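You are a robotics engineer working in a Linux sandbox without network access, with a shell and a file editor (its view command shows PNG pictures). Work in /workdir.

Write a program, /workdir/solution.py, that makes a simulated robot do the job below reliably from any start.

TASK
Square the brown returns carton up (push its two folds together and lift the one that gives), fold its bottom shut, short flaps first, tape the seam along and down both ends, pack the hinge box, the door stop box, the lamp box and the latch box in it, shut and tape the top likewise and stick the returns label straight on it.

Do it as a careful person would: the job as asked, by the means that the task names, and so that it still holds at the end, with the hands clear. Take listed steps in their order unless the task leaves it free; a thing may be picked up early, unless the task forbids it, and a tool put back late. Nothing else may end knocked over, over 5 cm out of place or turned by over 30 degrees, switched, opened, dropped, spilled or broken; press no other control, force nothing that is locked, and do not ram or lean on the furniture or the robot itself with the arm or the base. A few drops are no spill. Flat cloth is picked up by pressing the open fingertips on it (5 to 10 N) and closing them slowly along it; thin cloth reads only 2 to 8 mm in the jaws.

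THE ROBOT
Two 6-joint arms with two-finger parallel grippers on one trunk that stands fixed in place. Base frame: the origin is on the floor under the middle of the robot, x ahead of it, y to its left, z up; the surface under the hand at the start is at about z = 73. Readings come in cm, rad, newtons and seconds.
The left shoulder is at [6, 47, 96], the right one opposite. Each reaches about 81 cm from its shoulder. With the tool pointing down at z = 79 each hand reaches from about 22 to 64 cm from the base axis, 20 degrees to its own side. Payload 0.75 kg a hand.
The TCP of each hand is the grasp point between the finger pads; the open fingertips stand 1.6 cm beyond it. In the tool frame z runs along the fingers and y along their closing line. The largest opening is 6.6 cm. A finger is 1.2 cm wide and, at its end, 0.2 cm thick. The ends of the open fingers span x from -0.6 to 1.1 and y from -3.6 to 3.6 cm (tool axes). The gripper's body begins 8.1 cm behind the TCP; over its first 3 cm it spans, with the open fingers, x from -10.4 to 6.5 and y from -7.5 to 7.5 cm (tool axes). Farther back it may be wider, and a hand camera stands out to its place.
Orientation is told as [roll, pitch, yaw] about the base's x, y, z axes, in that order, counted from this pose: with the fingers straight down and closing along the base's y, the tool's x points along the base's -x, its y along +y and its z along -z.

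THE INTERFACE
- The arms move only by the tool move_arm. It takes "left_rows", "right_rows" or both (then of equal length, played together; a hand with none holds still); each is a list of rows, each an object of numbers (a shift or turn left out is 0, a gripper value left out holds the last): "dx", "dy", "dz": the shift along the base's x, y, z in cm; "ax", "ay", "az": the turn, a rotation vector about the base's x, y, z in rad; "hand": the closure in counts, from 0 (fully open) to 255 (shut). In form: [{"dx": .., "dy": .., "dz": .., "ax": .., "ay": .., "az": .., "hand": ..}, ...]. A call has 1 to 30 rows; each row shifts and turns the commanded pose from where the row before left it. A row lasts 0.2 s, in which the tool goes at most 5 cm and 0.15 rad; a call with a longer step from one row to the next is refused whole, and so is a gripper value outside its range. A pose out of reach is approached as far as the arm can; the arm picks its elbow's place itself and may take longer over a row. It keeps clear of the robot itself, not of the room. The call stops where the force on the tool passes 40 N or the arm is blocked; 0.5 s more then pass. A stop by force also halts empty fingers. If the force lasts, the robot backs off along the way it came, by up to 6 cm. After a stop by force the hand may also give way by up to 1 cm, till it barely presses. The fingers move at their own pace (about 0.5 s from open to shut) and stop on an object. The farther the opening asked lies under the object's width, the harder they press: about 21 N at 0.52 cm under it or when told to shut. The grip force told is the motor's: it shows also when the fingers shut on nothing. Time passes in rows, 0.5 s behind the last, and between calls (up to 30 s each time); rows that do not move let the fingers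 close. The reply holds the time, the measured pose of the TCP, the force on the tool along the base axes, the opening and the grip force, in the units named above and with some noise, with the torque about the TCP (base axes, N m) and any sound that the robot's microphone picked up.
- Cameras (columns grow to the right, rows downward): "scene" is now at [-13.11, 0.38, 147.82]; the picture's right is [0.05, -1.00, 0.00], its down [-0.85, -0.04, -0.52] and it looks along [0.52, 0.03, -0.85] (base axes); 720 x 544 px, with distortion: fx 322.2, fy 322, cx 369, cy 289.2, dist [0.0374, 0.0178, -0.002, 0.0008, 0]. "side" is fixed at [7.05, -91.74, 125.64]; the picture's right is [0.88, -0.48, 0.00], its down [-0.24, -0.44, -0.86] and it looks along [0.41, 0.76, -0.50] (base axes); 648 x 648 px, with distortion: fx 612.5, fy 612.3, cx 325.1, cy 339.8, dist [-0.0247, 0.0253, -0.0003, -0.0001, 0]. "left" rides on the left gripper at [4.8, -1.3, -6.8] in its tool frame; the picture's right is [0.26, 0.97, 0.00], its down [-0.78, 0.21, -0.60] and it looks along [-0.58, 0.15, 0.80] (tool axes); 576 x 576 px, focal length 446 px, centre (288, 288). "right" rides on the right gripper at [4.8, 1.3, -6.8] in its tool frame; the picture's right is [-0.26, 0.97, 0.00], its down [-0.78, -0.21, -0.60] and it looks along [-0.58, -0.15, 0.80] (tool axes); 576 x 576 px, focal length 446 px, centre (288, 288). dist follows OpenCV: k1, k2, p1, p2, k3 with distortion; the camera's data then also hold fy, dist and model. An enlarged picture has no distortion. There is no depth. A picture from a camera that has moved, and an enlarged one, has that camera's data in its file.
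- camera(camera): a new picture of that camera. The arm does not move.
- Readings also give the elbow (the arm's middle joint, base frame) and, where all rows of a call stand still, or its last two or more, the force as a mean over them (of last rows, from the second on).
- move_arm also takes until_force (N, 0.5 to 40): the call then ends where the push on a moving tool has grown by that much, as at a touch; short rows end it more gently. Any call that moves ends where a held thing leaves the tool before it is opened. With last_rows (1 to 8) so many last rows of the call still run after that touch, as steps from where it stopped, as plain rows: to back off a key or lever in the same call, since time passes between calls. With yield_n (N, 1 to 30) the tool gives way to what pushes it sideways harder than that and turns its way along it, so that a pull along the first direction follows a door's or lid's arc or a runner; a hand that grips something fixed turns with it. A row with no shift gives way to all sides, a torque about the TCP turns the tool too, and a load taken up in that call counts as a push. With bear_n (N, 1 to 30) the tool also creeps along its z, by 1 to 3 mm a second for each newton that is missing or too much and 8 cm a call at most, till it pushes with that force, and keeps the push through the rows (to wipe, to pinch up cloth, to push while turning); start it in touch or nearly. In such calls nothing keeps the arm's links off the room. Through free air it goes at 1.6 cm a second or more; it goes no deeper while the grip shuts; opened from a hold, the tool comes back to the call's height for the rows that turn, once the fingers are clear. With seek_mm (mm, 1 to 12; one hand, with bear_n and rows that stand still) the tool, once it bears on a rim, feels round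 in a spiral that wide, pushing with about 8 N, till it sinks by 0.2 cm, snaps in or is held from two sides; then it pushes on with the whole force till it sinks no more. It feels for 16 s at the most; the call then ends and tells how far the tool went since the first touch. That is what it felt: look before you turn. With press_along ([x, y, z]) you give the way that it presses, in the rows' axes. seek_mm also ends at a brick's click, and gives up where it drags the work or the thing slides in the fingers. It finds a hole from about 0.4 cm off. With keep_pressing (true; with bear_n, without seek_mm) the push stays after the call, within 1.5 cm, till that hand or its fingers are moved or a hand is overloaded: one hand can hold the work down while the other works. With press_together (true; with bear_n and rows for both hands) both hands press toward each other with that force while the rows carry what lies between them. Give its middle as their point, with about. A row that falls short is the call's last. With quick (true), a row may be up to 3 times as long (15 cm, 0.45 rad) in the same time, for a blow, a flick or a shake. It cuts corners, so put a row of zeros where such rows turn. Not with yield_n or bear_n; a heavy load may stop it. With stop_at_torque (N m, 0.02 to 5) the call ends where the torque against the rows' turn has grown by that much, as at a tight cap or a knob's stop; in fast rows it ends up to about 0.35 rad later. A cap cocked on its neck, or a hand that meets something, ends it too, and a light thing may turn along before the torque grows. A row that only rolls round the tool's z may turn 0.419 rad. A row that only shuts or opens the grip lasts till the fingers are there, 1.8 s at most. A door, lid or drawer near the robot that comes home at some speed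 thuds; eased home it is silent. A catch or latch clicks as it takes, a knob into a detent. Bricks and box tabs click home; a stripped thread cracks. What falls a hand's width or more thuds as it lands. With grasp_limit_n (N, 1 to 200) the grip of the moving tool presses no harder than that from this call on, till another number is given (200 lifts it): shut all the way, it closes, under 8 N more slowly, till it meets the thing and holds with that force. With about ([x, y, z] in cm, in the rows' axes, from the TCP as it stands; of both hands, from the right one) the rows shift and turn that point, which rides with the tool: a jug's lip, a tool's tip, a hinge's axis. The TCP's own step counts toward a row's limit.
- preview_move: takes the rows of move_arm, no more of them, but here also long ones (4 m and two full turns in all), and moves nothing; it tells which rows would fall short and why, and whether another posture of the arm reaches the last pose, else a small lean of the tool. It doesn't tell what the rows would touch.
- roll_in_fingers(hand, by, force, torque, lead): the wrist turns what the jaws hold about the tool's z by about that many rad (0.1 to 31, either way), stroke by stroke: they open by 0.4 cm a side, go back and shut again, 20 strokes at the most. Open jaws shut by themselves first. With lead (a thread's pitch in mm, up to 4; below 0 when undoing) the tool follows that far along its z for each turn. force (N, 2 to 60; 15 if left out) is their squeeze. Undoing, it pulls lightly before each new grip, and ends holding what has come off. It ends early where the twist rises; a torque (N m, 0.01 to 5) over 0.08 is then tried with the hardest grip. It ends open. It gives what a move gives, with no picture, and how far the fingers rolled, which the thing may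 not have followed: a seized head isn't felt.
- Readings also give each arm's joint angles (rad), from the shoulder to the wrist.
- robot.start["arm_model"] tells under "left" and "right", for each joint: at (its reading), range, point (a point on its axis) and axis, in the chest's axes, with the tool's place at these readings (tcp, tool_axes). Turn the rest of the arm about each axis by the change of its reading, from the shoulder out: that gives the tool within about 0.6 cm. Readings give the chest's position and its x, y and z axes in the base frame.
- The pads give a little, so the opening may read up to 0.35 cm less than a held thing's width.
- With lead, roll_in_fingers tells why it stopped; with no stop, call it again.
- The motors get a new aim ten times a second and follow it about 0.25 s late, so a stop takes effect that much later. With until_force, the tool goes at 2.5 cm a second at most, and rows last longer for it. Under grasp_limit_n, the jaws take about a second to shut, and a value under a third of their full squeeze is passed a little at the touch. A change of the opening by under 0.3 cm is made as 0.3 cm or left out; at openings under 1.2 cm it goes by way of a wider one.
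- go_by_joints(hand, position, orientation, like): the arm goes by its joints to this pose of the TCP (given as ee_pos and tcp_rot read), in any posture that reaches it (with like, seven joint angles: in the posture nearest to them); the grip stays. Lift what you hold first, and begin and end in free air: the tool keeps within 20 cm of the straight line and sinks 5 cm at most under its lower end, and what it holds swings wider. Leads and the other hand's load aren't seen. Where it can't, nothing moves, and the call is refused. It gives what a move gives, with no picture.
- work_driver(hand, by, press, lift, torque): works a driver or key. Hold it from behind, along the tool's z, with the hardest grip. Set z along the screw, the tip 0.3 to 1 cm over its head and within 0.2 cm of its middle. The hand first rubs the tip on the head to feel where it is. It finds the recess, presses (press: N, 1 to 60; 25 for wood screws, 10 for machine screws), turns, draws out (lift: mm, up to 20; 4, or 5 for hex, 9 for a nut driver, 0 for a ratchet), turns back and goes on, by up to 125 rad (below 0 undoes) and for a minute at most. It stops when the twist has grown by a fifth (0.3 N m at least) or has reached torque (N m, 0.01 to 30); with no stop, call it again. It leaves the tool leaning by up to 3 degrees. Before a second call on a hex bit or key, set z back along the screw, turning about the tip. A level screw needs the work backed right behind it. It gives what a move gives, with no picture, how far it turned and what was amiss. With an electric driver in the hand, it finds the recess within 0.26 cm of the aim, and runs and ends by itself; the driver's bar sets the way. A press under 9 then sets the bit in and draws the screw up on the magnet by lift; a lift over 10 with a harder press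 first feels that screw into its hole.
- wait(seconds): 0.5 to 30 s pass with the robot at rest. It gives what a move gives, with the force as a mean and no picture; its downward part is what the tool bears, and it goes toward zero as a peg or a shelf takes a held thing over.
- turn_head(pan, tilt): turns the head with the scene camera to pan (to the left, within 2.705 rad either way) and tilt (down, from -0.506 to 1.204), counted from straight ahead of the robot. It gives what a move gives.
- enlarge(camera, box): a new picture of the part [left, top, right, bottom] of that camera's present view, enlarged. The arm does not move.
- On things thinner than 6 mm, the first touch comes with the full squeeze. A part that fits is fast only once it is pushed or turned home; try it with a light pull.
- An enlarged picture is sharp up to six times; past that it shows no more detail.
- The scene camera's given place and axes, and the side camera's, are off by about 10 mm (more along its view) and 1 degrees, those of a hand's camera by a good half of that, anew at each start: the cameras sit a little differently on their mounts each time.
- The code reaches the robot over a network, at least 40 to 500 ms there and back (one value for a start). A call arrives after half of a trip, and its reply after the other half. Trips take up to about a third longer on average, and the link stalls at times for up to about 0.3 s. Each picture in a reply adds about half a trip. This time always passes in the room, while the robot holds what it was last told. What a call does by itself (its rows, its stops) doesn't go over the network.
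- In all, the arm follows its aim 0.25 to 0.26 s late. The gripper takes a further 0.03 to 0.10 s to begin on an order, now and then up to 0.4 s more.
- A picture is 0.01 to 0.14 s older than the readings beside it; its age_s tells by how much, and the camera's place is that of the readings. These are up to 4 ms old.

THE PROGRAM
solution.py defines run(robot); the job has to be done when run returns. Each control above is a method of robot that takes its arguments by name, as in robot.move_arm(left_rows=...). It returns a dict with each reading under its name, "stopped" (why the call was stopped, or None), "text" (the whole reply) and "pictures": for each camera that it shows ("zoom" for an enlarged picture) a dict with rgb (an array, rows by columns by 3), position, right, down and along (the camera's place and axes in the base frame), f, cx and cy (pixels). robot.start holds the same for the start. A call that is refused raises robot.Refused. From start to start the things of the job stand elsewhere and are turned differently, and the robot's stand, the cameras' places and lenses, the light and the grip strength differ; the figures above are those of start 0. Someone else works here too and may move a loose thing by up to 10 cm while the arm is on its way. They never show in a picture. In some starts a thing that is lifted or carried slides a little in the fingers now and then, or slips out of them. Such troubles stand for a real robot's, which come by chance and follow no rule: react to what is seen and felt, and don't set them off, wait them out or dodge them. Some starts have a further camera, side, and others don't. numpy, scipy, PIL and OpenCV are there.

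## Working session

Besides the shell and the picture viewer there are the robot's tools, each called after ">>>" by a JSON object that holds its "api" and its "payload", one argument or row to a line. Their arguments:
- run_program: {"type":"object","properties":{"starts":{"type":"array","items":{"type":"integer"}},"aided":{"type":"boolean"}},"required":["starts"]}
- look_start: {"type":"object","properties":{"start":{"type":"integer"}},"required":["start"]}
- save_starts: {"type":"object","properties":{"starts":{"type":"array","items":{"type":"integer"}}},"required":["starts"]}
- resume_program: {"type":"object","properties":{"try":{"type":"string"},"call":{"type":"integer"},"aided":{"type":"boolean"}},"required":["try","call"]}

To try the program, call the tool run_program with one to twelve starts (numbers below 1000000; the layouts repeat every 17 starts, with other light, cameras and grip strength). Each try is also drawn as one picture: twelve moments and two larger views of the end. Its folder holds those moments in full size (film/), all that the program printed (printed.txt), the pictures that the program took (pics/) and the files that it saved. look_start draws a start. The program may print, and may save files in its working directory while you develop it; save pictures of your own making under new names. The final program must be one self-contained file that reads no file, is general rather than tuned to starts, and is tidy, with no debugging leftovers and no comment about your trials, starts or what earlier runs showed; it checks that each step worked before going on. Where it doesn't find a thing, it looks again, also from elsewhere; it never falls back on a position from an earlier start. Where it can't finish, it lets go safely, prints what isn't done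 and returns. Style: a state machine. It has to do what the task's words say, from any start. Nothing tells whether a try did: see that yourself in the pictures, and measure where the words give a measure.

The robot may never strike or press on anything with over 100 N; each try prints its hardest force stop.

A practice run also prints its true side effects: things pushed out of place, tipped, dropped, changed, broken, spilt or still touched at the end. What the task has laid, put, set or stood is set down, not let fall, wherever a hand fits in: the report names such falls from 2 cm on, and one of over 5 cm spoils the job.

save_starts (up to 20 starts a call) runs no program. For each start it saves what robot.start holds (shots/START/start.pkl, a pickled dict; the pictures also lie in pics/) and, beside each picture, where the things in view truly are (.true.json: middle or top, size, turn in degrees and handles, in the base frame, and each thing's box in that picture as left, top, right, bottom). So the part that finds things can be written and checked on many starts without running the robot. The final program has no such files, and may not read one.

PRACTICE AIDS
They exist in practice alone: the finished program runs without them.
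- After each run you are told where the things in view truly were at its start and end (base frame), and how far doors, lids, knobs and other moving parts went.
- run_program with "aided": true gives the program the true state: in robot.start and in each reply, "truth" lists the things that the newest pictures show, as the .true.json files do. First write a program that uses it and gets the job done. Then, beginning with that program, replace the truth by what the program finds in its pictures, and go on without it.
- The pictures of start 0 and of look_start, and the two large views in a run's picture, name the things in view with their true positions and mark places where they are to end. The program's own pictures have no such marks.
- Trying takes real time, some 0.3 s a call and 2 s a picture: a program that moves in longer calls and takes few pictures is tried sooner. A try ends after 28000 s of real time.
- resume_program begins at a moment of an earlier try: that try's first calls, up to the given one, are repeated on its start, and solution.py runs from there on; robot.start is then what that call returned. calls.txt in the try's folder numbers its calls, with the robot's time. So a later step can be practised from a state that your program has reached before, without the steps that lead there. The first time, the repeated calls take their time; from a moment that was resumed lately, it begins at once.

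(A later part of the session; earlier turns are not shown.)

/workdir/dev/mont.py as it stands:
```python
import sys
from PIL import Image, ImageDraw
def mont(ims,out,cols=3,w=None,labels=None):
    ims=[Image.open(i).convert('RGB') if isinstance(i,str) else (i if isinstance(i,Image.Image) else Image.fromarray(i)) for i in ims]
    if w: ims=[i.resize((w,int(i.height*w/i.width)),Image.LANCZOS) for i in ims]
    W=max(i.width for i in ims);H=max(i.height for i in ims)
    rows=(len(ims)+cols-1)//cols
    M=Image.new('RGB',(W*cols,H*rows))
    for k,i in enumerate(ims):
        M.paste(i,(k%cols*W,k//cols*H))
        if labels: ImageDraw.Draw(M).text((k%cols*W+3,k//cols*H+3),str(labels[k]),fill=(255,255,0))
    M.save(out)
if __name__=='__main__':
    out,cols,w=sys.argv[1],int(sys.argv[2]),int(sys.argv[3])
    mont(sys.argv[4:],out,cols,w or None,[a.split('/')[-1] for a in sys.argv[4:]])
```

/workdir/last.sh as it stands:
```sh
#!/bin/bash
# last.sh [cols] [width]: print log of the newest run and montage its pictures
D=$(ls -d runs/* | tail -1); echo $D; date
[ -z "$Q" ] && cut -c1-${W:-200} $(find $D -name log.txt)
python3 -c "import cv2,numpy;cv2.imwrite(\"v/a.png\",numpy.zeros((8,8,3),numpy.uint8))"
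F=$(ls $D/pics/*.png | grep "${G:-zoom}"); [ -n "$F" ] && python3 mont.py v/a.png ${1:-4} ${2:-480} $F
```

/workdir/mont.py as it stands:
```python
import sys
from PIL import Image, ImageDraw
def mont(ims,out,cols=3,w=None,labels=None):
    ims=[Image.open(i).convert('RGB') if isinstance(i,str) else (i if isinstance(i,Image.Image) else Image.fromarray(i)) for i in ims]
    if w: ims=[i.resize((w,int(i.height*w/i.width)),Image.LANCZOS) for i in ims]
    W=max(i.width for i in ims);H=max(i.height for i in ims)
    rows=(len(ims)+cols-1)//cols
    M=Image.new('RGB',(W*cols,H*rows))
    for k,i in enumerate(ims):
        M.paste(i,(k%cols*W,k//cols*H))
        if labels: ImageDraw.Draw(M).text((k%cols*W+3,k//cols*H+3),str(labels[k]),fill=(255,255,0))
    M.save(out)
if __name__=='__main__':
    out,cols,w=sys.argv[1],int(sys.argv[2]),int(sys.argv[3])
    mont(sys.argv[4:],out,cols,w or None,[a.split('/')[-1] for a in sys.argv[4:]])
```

```bash
cd /workdir && W=170 ./last.sh 3 400
```

```text
runs/032_start14
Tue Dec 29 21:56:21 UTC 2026
 t=115.8 l p[27.17, -0.56, 103.54] r[-0.014, -1.012, -1.161] F[2.3, -7.2, 0.2] T[0.11, 0.06, 0.02] w6.59 g0.1 
 t=117.0 r p[44.04, -42.3, 105.86] r[0.056, -0.799, 1.948] F[-0.8, 0.0, -3.2] T[-0.08, -0.09, -0.03] w6.59 g0.1 
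gop right [(np.float64(0.59), array([ 0.12,  0.17,  1.41,  0.25,  1.64, -0.31])), (np.float64(0.16), array([ 0.12,  0.17,  1.41, -2.89, -1.64,  2.83]))]
gop t=119.1 r p[44.85, -37.59, 103.61] r[0.276, 0.03, 0.433] F[7.4, 0.7, 0.9] T[0.05, -0.01, 0.09] w6.59 g0.2 
 reach2 [0.36 0.18 0.37] t=122.8 r p[43.59, -34.33, 98.17] r[0.262, 0.009, 0.429] F[0.6, 0.1, 1.9] T[0.03, 0.03, 0.0] w6.59 g0.2 
 t=124.4 r p[43.6, -34.2, 91.33] r[0.26, 0.003, 0.429] F[1.6, -0.4, 5.1] T[0.12, 0.13, -0.05] w6.59 g0.1 
   T Bb:-9 Bt:0 Bw:92 C:[30.8, -27.8, 86.6] y-66.0 t90 z[81.6, 91.7]  Fb:-1 Ft:1 Lb:54 Rb:98 Rt:1 Rw:88
 t=125.3 r p[43.63, -34.73, 91.1] r[0.266, 0.009, 0.433] F[-4.1, 0.3, 3.3] T[0.09, 0.0, -0.06] w6.59 g0.1 
grip t=126.5 r p[43.72, -35.11, 90.92] r[0.262, 0.012, 0.431] F[0.0, -0.3, 1.0] T[0.03, 0.07, -0.02] w1.67 g9.5 
   T Bb:-9 Bt:0 Bw:93 C:[30.4, -27.7, 86.6] y-65.0 t90 z[81.6, 91.7]  Fb:-1 Ft:1 Lb:54 Rb:142 Rt:1 Rw:87
grip t=128.4 r p[43.71, -35.07, 90.96] r[0.262, 0.014, 0.429] F[0.9, 0.4, 1.3] T[0.08, 0.1, 0.07] w6.59 g0.0 
 t=130.2 r p[43.93, -35.3, 104.01] r[0.269, 0.038, 0.438] F[0.1, 0.1, -2.8] T[0.02, -0.07, 0.02] w6.59 g0.0 
   T Bb:-9 Bw:92 C:[30.2, -27.7, 86.6] y-65.0 t90 z[81.6, 91.7]  Fb:-1 Lb:54 Lt:-1 Lw:88 Rb:93 Rt:1 Rw:88
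 t=132.9 r p[33.36, -14.87, 103.75] r[-0.267, 0.019, 0.437] F[-4.4, -7.2, -3.6] T[0.06, 0.05, 0.08] w6.59 g0.1 
 reach2 [-0.03 -0.16 -0.03] t=136.3 r p[33.59, -14.6, 97.77] r[-0.272, 0.021, 0.431] F[-5.1, -6.9, -1.9] T[0.05, -0.06, 0.07] w6.59 g0.0 
 t=137.9 r p[33.76, -14.16, 91.43] r[-0.265, 0.005, 0.431] F[1.3, 0.5, 6.3] T[-0.19, 0.0, 0.01] w6.59 g0.1 
   T Bb:-9 Bt:1 Bw:92 C:[30.2, -27.6, 86.6] y-66.0 t90 z[81.6, 91.7]  Fb:-1 Ft:1 Lb:99 Lt:-1 Lw:88 Rb:76
 t=138.7 r p[33.62, -13.89, 90.82] r[-0.276, 0.012, 0.426] F[-2.9, -7.4, 3.4] T[-0.09, -0.03, 0.07] w6.59 g0.1 
grip t=139.7 r p[33.05, -13.39, 90.6] r[-0.272, 0.018, 0.433] F[-4.3, -7.2, -0.2] T[0.1, -0.12, 0.03] w1.76 g7.7 
   T Bb:-8 Bt:1 Bw:93 C:[30.4, -27.8, 86.6] y-64.0 t90 z[81.6, 91.7]  Fb:-1 Ft:1 Lb:146 Lt:-1 Lw:87 Rb:75
grip t=141.6 r p[33.09, -13.38, 90.62] r[-0.274, 0.016, 0.433] F[-0.1, 0.6, 1.7] T[-0.04, -0.02, 0.03] w6.59 g0.0 
 t=143.3 r p[33.06, -12.93, 104.0] r[-0.279, 0.035, 0.426] F[-1.9, -2.8, -4.1] T[0.06, 0.0, -0.07] w6.59 g0.2 
   T Bb:-8 Bw:92 C:[30.5, -27.9, 86.6] y-64.0 t90 z[81.6, 91.7]  Fb:-1 Ft:1 Lb:97 Lt:-1 Lw:88 Rb:75 Rw:88
```

View /workdir/v/a.png

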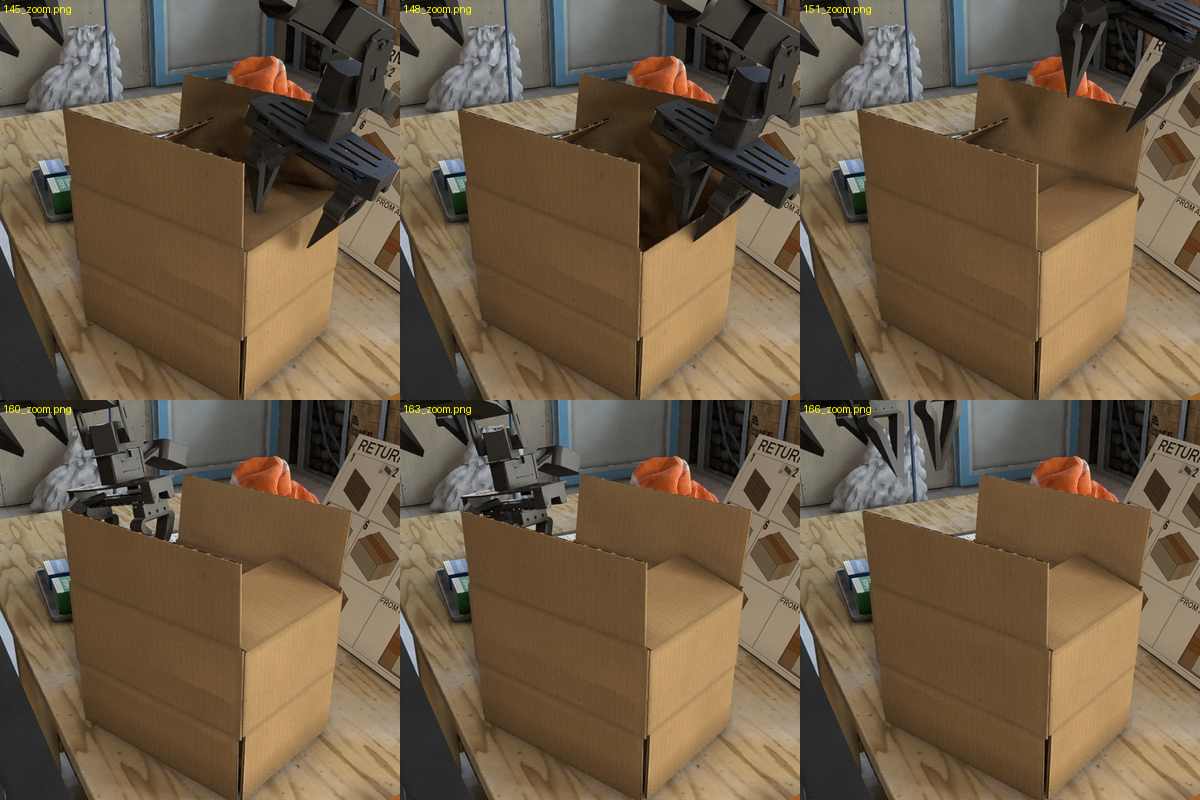

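```bash
cd /workdir; cat dev/lib0.py; cat dev/e1.py; ls runs | tail -5
```

```text
import numpy as np, cv2, json, pickle
from scipy.spatial.transform import Rotation as Rot
np.set_printoptions(precision=2,suppress=True,linewidth=200)
DOWN=np.diag([-1.,1,-1])
def rv(v): return Rot.from_rotvec(v).as_matrix()
def rpy2R(r): return Rot.from_euler('xyz',r).as_matrix()@DOWN
def R2rpy(R): return Rot.from_matrix(R@DOWN).as_euler('xyz')
def unit(v):
    v=np.asarray(v,float); return v/np.linalg.norm(v)
def pose(r,h): return np.array(r[h+'_ee_pos']),rpy2R(r[h+'_tcp_rot'])
def show(r,tag=''):
    s=f"{tag} t={r['t']} stop={r['stopped']}"
    for h in('left','right'):
        s+=f"\n   {h[0]} p{r[h+'_ee_pos']} r{r[h+'_tcp_rot']} F{r[h+'_force']} T{r[h+'_ft_torque']} w{r[h+'_gripper_width']} g{r[h+'_grasp_force']}"
    print(s)
def proj(c,P):
    P=np.atleast_2d(P)-c['position']
    x=P@c['right'];y=P@c['down'];z=P@c['along']
    x=x/z;y=y/z
    if 'dist' in c:
        k1,k2,p1,p2,k3=c['dist'];r2=x*x+y*y;g=1+k1*r2+k2*r2*r2+k3*r2**3
        x,y=x*g+2*p1*x*y+p2*(r2+2*x*x),y*g+p1*(r2+2*y*y)+2*p2*x*y
    return np.stack([c['f']*x+c['cx'],c.get('fy',c['f'])*y+c['cy']],-1)
def zoom(robot,cam,P,rad,c=None):
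    c=c or robot.start['pictures'][cam]
    uv=proj(c,P)[0]; s=c['f']*rad/np.linalg.norm(np.array(P)-c['position'])
    H,W=c['rgb'].shape[:2]
    return robot.enlarge(camera=cam,box=[int(max(0,uv[0]-s)),int(max(0,uv[1]-s)),int(min(W,uv[0]+s)),int(min(H,uv[1]+s))])
def s1(r,h,tag=''):
    print(f"{tag} t={r['t']} {h[0]} p{r[h+'_ee_pos']} r{r[h+'_tcp_rot']} F{r[h+'_force']} T{r[h+'_ft_torque']} w{r[h+'_gripper_width']} g{r[h+'_grasp_force']} {(r['stopped'] or '')[11:75]}")
SH={'left':np.array([6,47,96.]),'right':np.array([6,-47,96.])}
QLO=np.array([-3.05,-1.81,0.035,-3.05,-1.83,-3.05]);QHI=np.array([3.05,1.22,3.10,3.05,2.19,3.05])
def Rz(a): return rv([0,0,a])
def Ry(a): return rv([0,a,0])
def Rx(a): return rv([a,0,0])
def fk(h,q):
    s=1 if h=='right' else -1
    A=Rz(s*q[0])@Ry(q[1]); e=SH[h]+A@[6,0,30.]
    B=A@Ry(q[2]); w=e+B@[0,0,30.]
    R=B@Rz(s*q[3])@Ry(q[4])@Rz(s*q[5])
    return w+20*R[:,2],R,e,w
def ik(h,p,R):
    s=1 if h=='right' else -1
    w=np.asarray(p)-20*R[:,2]-SH[h]; d=np.linalg.norm(w); L=30.594
    if d>L+30-0.02: return []
    q1=np.arctan2(w[1],w[0]); el=np.arctan2(np.hypot(w[0],w[1]),w[2])
    q2=el-np.arccos(np.clip((L*L+d*d-900)/(2*L*d),-1,1))-0.1974
    q3=np.pi-np.arccos(np.clip((L*L+900-d*d)/(2*L*30),-1,1))+0.1974
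    M=(Rz(q1)@Ry(q2+q3)).T@R
    out=[]
    for sg in(1,-1):
        q5=sg*np.arccos(np.clip(M[2,2],-1,1))
        q4=np.arctan2(sg*M[1,2],sg*M[0,2]); q6=np.arctan2(sg*M[2,1],-sg*M[2,0])
        q=np.array([s*q1,q2,q3,s*q4,q5,s*q6])
        if (q>QLO).all() and (q<QHI).all(): out.append(q)
    return out
def q6(r,h): return np.delete(np.array(r[h+'_joint angles']),2)
def frame(z,y):
    z=unit(z); y=np.asarray(y,float); y=unit(y-z*(y@z)); return np.stack([np.cross(y,z),y,z],1)
def lg(R): return Rot.from_matrix(R).as_rotvec()
class Bot:
    def __init__(s,robot):
        s.robot=robot; r=robot.start
        if 'left_ee_pos' not in r: r=robot.wait(seconds=0.5)
        s.r=r; s.cmd={h:pose(r,h) for h in SH}; s.side=None; s.verbose=True
    def pose(s,h): return pose(s.r,h)
    def rows(s,h,way,v,w):
        p,R=s.cmd[h]; out=[]
        for p1,R1 in way:
            p1=p if p1 is None else np.asarray(p1,float); R1=R if R1 is None else R1
            a=lg(R1@R.T); n=max(1,int(np.ceil(max(np.linalg.norm(p1-p)/v,np.linalg.norm(a)/w)-1e-6)))
            out.append((p1-p,a,n)); p,R=p1,R1
        return out
    def move(s,left=None,right=None,v=2.5,w=0.1,tag='',still=0,**kw):
        ways={h:x for h,x in(('left',left),('right',right)) if x is not None}
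        ways={h:([x] if isinstance(x,tuple) else x) for h,x in ways.items()}
        seg={h:s.rows(h,x,v,w) for h,x in ways.items()}
        m=max(len(x) for x in seg.values()); rows={h:[] for h in seg}
        for i in range(m):
            n=max(x[i][2] for x in seg.values() if i<len(x))
            for h,x in seg.items():
                d,a=(x[i][0],x[i][1]) if i<len(x) else (np.zeros(3),np.zeros(3))
                rows[h]+=[np.r_[d/n,a/n]]*n
        for h in rows: rows[h]+=[np.zeros(6)]*still
        N=len(next(iter(rows.values())))
        for i in range(0,N,30):
            s.r=s.robot.move_arm(**{h+'_rows':[dict(zip(('dx','dy','dz','ax','ay','az'),map(float,x))) for x in rr[i:i+30]] for h,rr in rows.items()},**kw)
            for h,rr in rows.items():
                p,R=s.cmd[h]
                for x in rr[i:i+30]: p=p+x[:3]; R=rv(x[3:])@R
                s.cmd[h]=(p,R)
                if s.r['stopped'] or 'bear_n' in kw or 'yield_n' in kw: s.cmd[h]=s.pose(h)
            s.note()
            if s.r['stopped']: break
        if s.verbose:
            for h in rows: s1(s.r,h,tag)
            ex=[l for l in s.r['text'].split('\n') if not l.startswith(('t:','left_','right_','chest','head','left joints','right joints','stopped'))]
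            if ex: print('    !',ex)
        return s.r['stopped']
    def by(s,h,d,**kw): return s.move(**{h:(s.cmd[h][0]+np.asarray(d,float),None)},**kw)
    def go(s,h,p,R,q=None,tag='go'):
        kw={} if q is None else {'like':[float(x) for x in np.insert(q,2,0)]}
        s.r=s.robot.go_by_joints(hand=h,position=[float(x) for x in p],orientation=[float(x) for x in R2rpy(R)],**kw)
        s.cmd[h]=(np.array(p,float),R)
        if s.r['stopped']: s.cmd[h]=s.pose(h)
        s.note()
        if s.verbose: s1(s.r,h,tag)
    def note(s):
        with open('hist.pkl','ab') as f: pickle.dump((dict(s.cmd),{k:v for k,v in s.r.items() if k not in('pictures','text')}),f)
    def reach(s,left=None,right=None,tol=0.2,n=3,**kw):
        goal={h:x for h,x in(('left',left),('right',right)) if x is not None}
        vb=s.verbose; s.verbose=False; s.move(**goal,**kw)
        for i in range(n):
            fix={h:(s.cmd[h][0]+p-s.pose(h)[0],None) for h,(p,R) in goal.items() if np.linalg.norm(p-s.pose(h)[0])>tol}
            if not fix: break
            s.move(**fix)
        s.verbose=vb
        for h in goal:
            if vb: s1(s.r,h,kw.get('tag','')+f' reach{i} {s.pose(h)[0]-goal[h][0]}')
    def grip(s,h,c,n=1,**kw):
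        s.r=s.robot.move_arm(**{h+'_rows':[{'hand':c}]*n},**kw)
        if s.verbose: s1(s.r,h,'grip')
    def wait(s,t=0.5): s.r=s.robot.wait(seconds=t)
    def snap(s,P=None,rad=20,cam='side'):
        if P is None: return s.robot.camera(camera=cam)
        if cam=='side':
            if s.side is None: s.side=s.robot.start.get('pictures',{}).get('side') or s.robot.camera(camera='side')['pictures']['side']
            c=s.side
        else:
            if getattr(s,'scene',None) is None: s.scene=s.robot.camera(camera='scene')['pictures']['scene']
            c=s.scene
        return zoom(s.robot,cam,P,rad,c)
def tr(r,names=None):
    T={t['name'].replace('brown returns carton','C'):t for t in r.get('truth',[])}
    out=[]
    for n,t in T.items():
        if names and not any(k in n for k in names): continue
        if 'moves' in t: out.append(''.join(w[0].upper() if i==0 else w[0] for i,w in enumerate(n[2:].split()[:2]))+f":{t['now']:.0f}")
        elif 'inside' not in n: out.append(f"{n}:{t['centre']} y{t['yaw']} t{t['tilt']} z{t['foot_top_z']} {t.get('handles','')}")
    print('   T',' '.join(sorted(out))); return T
_log=open('log.txt','w')
def print(*a,**k):
    _log.write(' '.join(map(str,a))+'\n'); _log.flush()
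X,Y,Z=np.eye(3)
ROLLER=np.array([23.5,-2.7,0])
def gun_R(d,th):
    th=np.radians(th); d=unit(d); u=np.cos(th)*d-np.sin(th)*Z; w=np.cross(Z,d); return np.stack([u,np.cross(w,u),w],1)
def gun_tool(c,G,al,tcp=(4.5,0,-0.7)):
    a=np.radians(al); u,v,w=G.T
    return np.asarray(c)+G@(np.array(tcp)-ROLLER),frame(np.cos(a)*u-np.sin(a)*w,v)
def tip(pt,R): return np.asarray(pt,float)-1.6*R[:,2],R
def sn(a): return np.sin(np.radians(a))
def cs(a): return np.cos(np.radians(a))
def ftip(pt,R,side,wd=6.6): return np.asarray(pt,float)-1.6*R[:,2]-side*wd/2*R[:,1],R
def tool(az,tilt,roll):
    h=np.array([cs(az),sn(az),0]); z=sn(tilt)*h-cs(tilt)*Z
    return frame(z,np.cross(Z,h))@Rz(np.radians(roll))
def cart(T):
    C=np.array(T['C']['centre']); C[2]=73; e=Rz(np.radians(T['C']['yaw']))@X
    return C,e,np.cross(Z,e),T['C']['yaw']
def tru(r): return {t['name'].replace('brown returns carton','C'):t for t in r.get('truth',[])}
def ang(r):
    T=tru(r)
    for k in('C left wall','C right wall'):
        if k in T: return T[k]['now']
    return 180-T['C back wall']['now'] if 'C back wall' in T else None
def bye(robot): robot.turn_head(pan=2.5,tilt=-0.4)
def follow(h,q,poses):
    "smallest distance to a joint limit along the path from posture q; None where it cannot be followed"
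    m=9; p,R=fk(h,q)[:2]
    for p1,R1 in poses:
        a=lg(R1@R.T); n=int(max(np.linalg.norm(p1-p)/1.5,np.linalg.norm(a)/0.05))+1
        for f in np.arange(1,n+1)/n:
            s=ik(h,p+(p1-p)*f,rv(a*f)@R)
            if not s: return None
            q1=min(s,key=lambda x:abs(x-q).max())
            if abs(q1-q).max()>0.9: return None
            q=q1; m=min(m,(q-QLO).min(),(QHI-q).min())
        p,R=p1,R1
    return m
def gop(b,h,poses,tag='gop'):
    c=[(follow(h,q,poses[1:]),i,q) for i,q in enumerate(ik(h,*poses[0]))]
    print(tag,h,[(m if m is None else round(m,2),q) for m,i,q in c])
    c=[x for x in c if x[0] is not None]
    b.go(h,*poses[0],q=max(c)[2],tag=tag)
def dump(r):
    for n,t in tru(r).items():
        if n[0]=='C': print('     ',n,{k:v for k,v in t.items() if k not in('name','box','moves','shut_open','size')})
def stand(r):
    "standing carton from the truth: corners L, A, R, B on the bench, wall angle"
    T=tru(r); th=ang(r)
    C=np.array(T['C']['centre']); e=Rz(np.radians(T['C']['yaw']))@X
    for k in('C front bottom flap','C back bottom flap'):
        if k in T: a=np.array(T[k]['axis']); a[2]=0; e=unit(a)*np.sign(a@e)
    up=T['C inside']['top'][2]>C[2]
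    m=np.cross(Z,e)*(1 if up else -1); C=C*[1,1,0]+.17*m; d=cs(th)*e+sn(th)*m
    return C-12*e,C+12*e,C+12*e+17*d,C-12*e+17*d,th,e,m
def azi(v): return np.degrees(np.arctan2(v[1],v[0]))
def hd(a): return np.array([cs(a),sn(a),0])
def run(robot):
    b=Bot(robot); b.snap()
    b.by('left',[-4,10,2]); b.by('right',[0,-3,6])
    for s in(-1,1):
        L,A,R_,B,th,e,m=stand(robot.camera(camera='scene')); Cc=(L+R_)/2
        def pin(x,z,t=15): return tip(Cc-s*(11.83-x)*e+(91.25+z)*Z,tool(azi(s*e),t,-s*90))
        if s<0: gop(b,'right',[pin(-2,12),pin(1,5),pin(1,-2.8)])
        else: b.move(right=pin(1.3,12))
        b.reach(right=pin(1.3,5)); o=b.cmd['right'][0]-pin(1.3,5)[0]
        P=lambda x,z:(pin(x,z)[0]+o,None)
        b.move(right=P(1.3,-2.2),v=1.5); tr(b.snap(Cc+90*Z,22),['C'])
        b.move(right=P(0.3,-2.2))
        b.grip('right',190); tr(b.snap(Cc+90*Z,22),['C'])
        b.grip('right',0)
        b.move(right=P(0.3,12)); tr(b.snap(Cc+90*Z,22),['C'])
028_start14
029_start14
030_start14
031_start14
032_start14
```

```bash
cd /workdir; cat runs/032_start14/calls.txt | tail -50; cat last.sh; ls start0 start0/pics; cat start0/pics/000_scene.true.json 2>/dev/null | head -100
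```

```text
83 98.1 s camera
84 99.5 s move_arm
85 101.0 s go_by_joints
86 102.3 s move_arm
87 103.3 s move_arm
88 104.1 s move_arm
89 104.8 s move_arm
90 105.6 s move_arm
91 107.1 s move_arm
92 107.2 s camera
93 107.3 s enlarge
94 108.3 s move_arm
95 108.3 s enlarge
96 109.3 s move_arm
97 109.3 s enlarge
98 110.3 s move_arm
99 110.4 s enlarge
100 114.2 s move_arm
101 114.2 s camera
102 115.8 s move_arm
103 117.0 s move_arm
104 117.0 s camera
105 119.1 s go_by_joints
106 120.5 s move_arm
107 121.2 s move_arm
108 122.1 s move_arm
109 122.8 s move_arm
110 124.4 s move_arm
111 124.5 s camera
112 124.5 s enlarge
113 125.3 s move_arm
114 126.5 s move_arm
115 126.5 s enlarge
116 128.4 s move_arm
117 130.2 s move_arm
118 130.2 s enlarge
119 130.3 s camera
120 132.9 s move_arm
121 134.1 s move_arm
122 134.8 s move_arm
123 135.6 s move_arm
124 136.3 s move_arm
125 137.9 s move_arm
126 137.9 s enlarge
127 138.7 s move_arm
128 139.7 s move_arm
129 139.7 s enlarge
130 141.6 s move_arm
131 143.3 s move_arm
132 143.4 s enlarge
#!/bin/bash
# last.sh [cols] [width]: print log of the newest run and montage its pictures
D=$(ls -d runs/* | tail -1); echo $D; date
[ -z "$Q" ] && cut -c1-${W:-200} $(find $D -name log.txt)
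python3 -c "import cv2,numpy;cv2.imwrite(\"v/a.png\",numpy.zeros((8,8,3),numpy.uint8))"
F=$(ls $D/pics/*.png | grep "${G:-zoom}"); [ -n "$F" ] && python3 mont.py v/a.png ${1:-4} ${2:-480} $F
start0:
pics

start0/pics:
000_left.json
000_left.png
000_right.json
000_right.png
000_scene.json
000_scene.png
000_side.json
000_side.png
```

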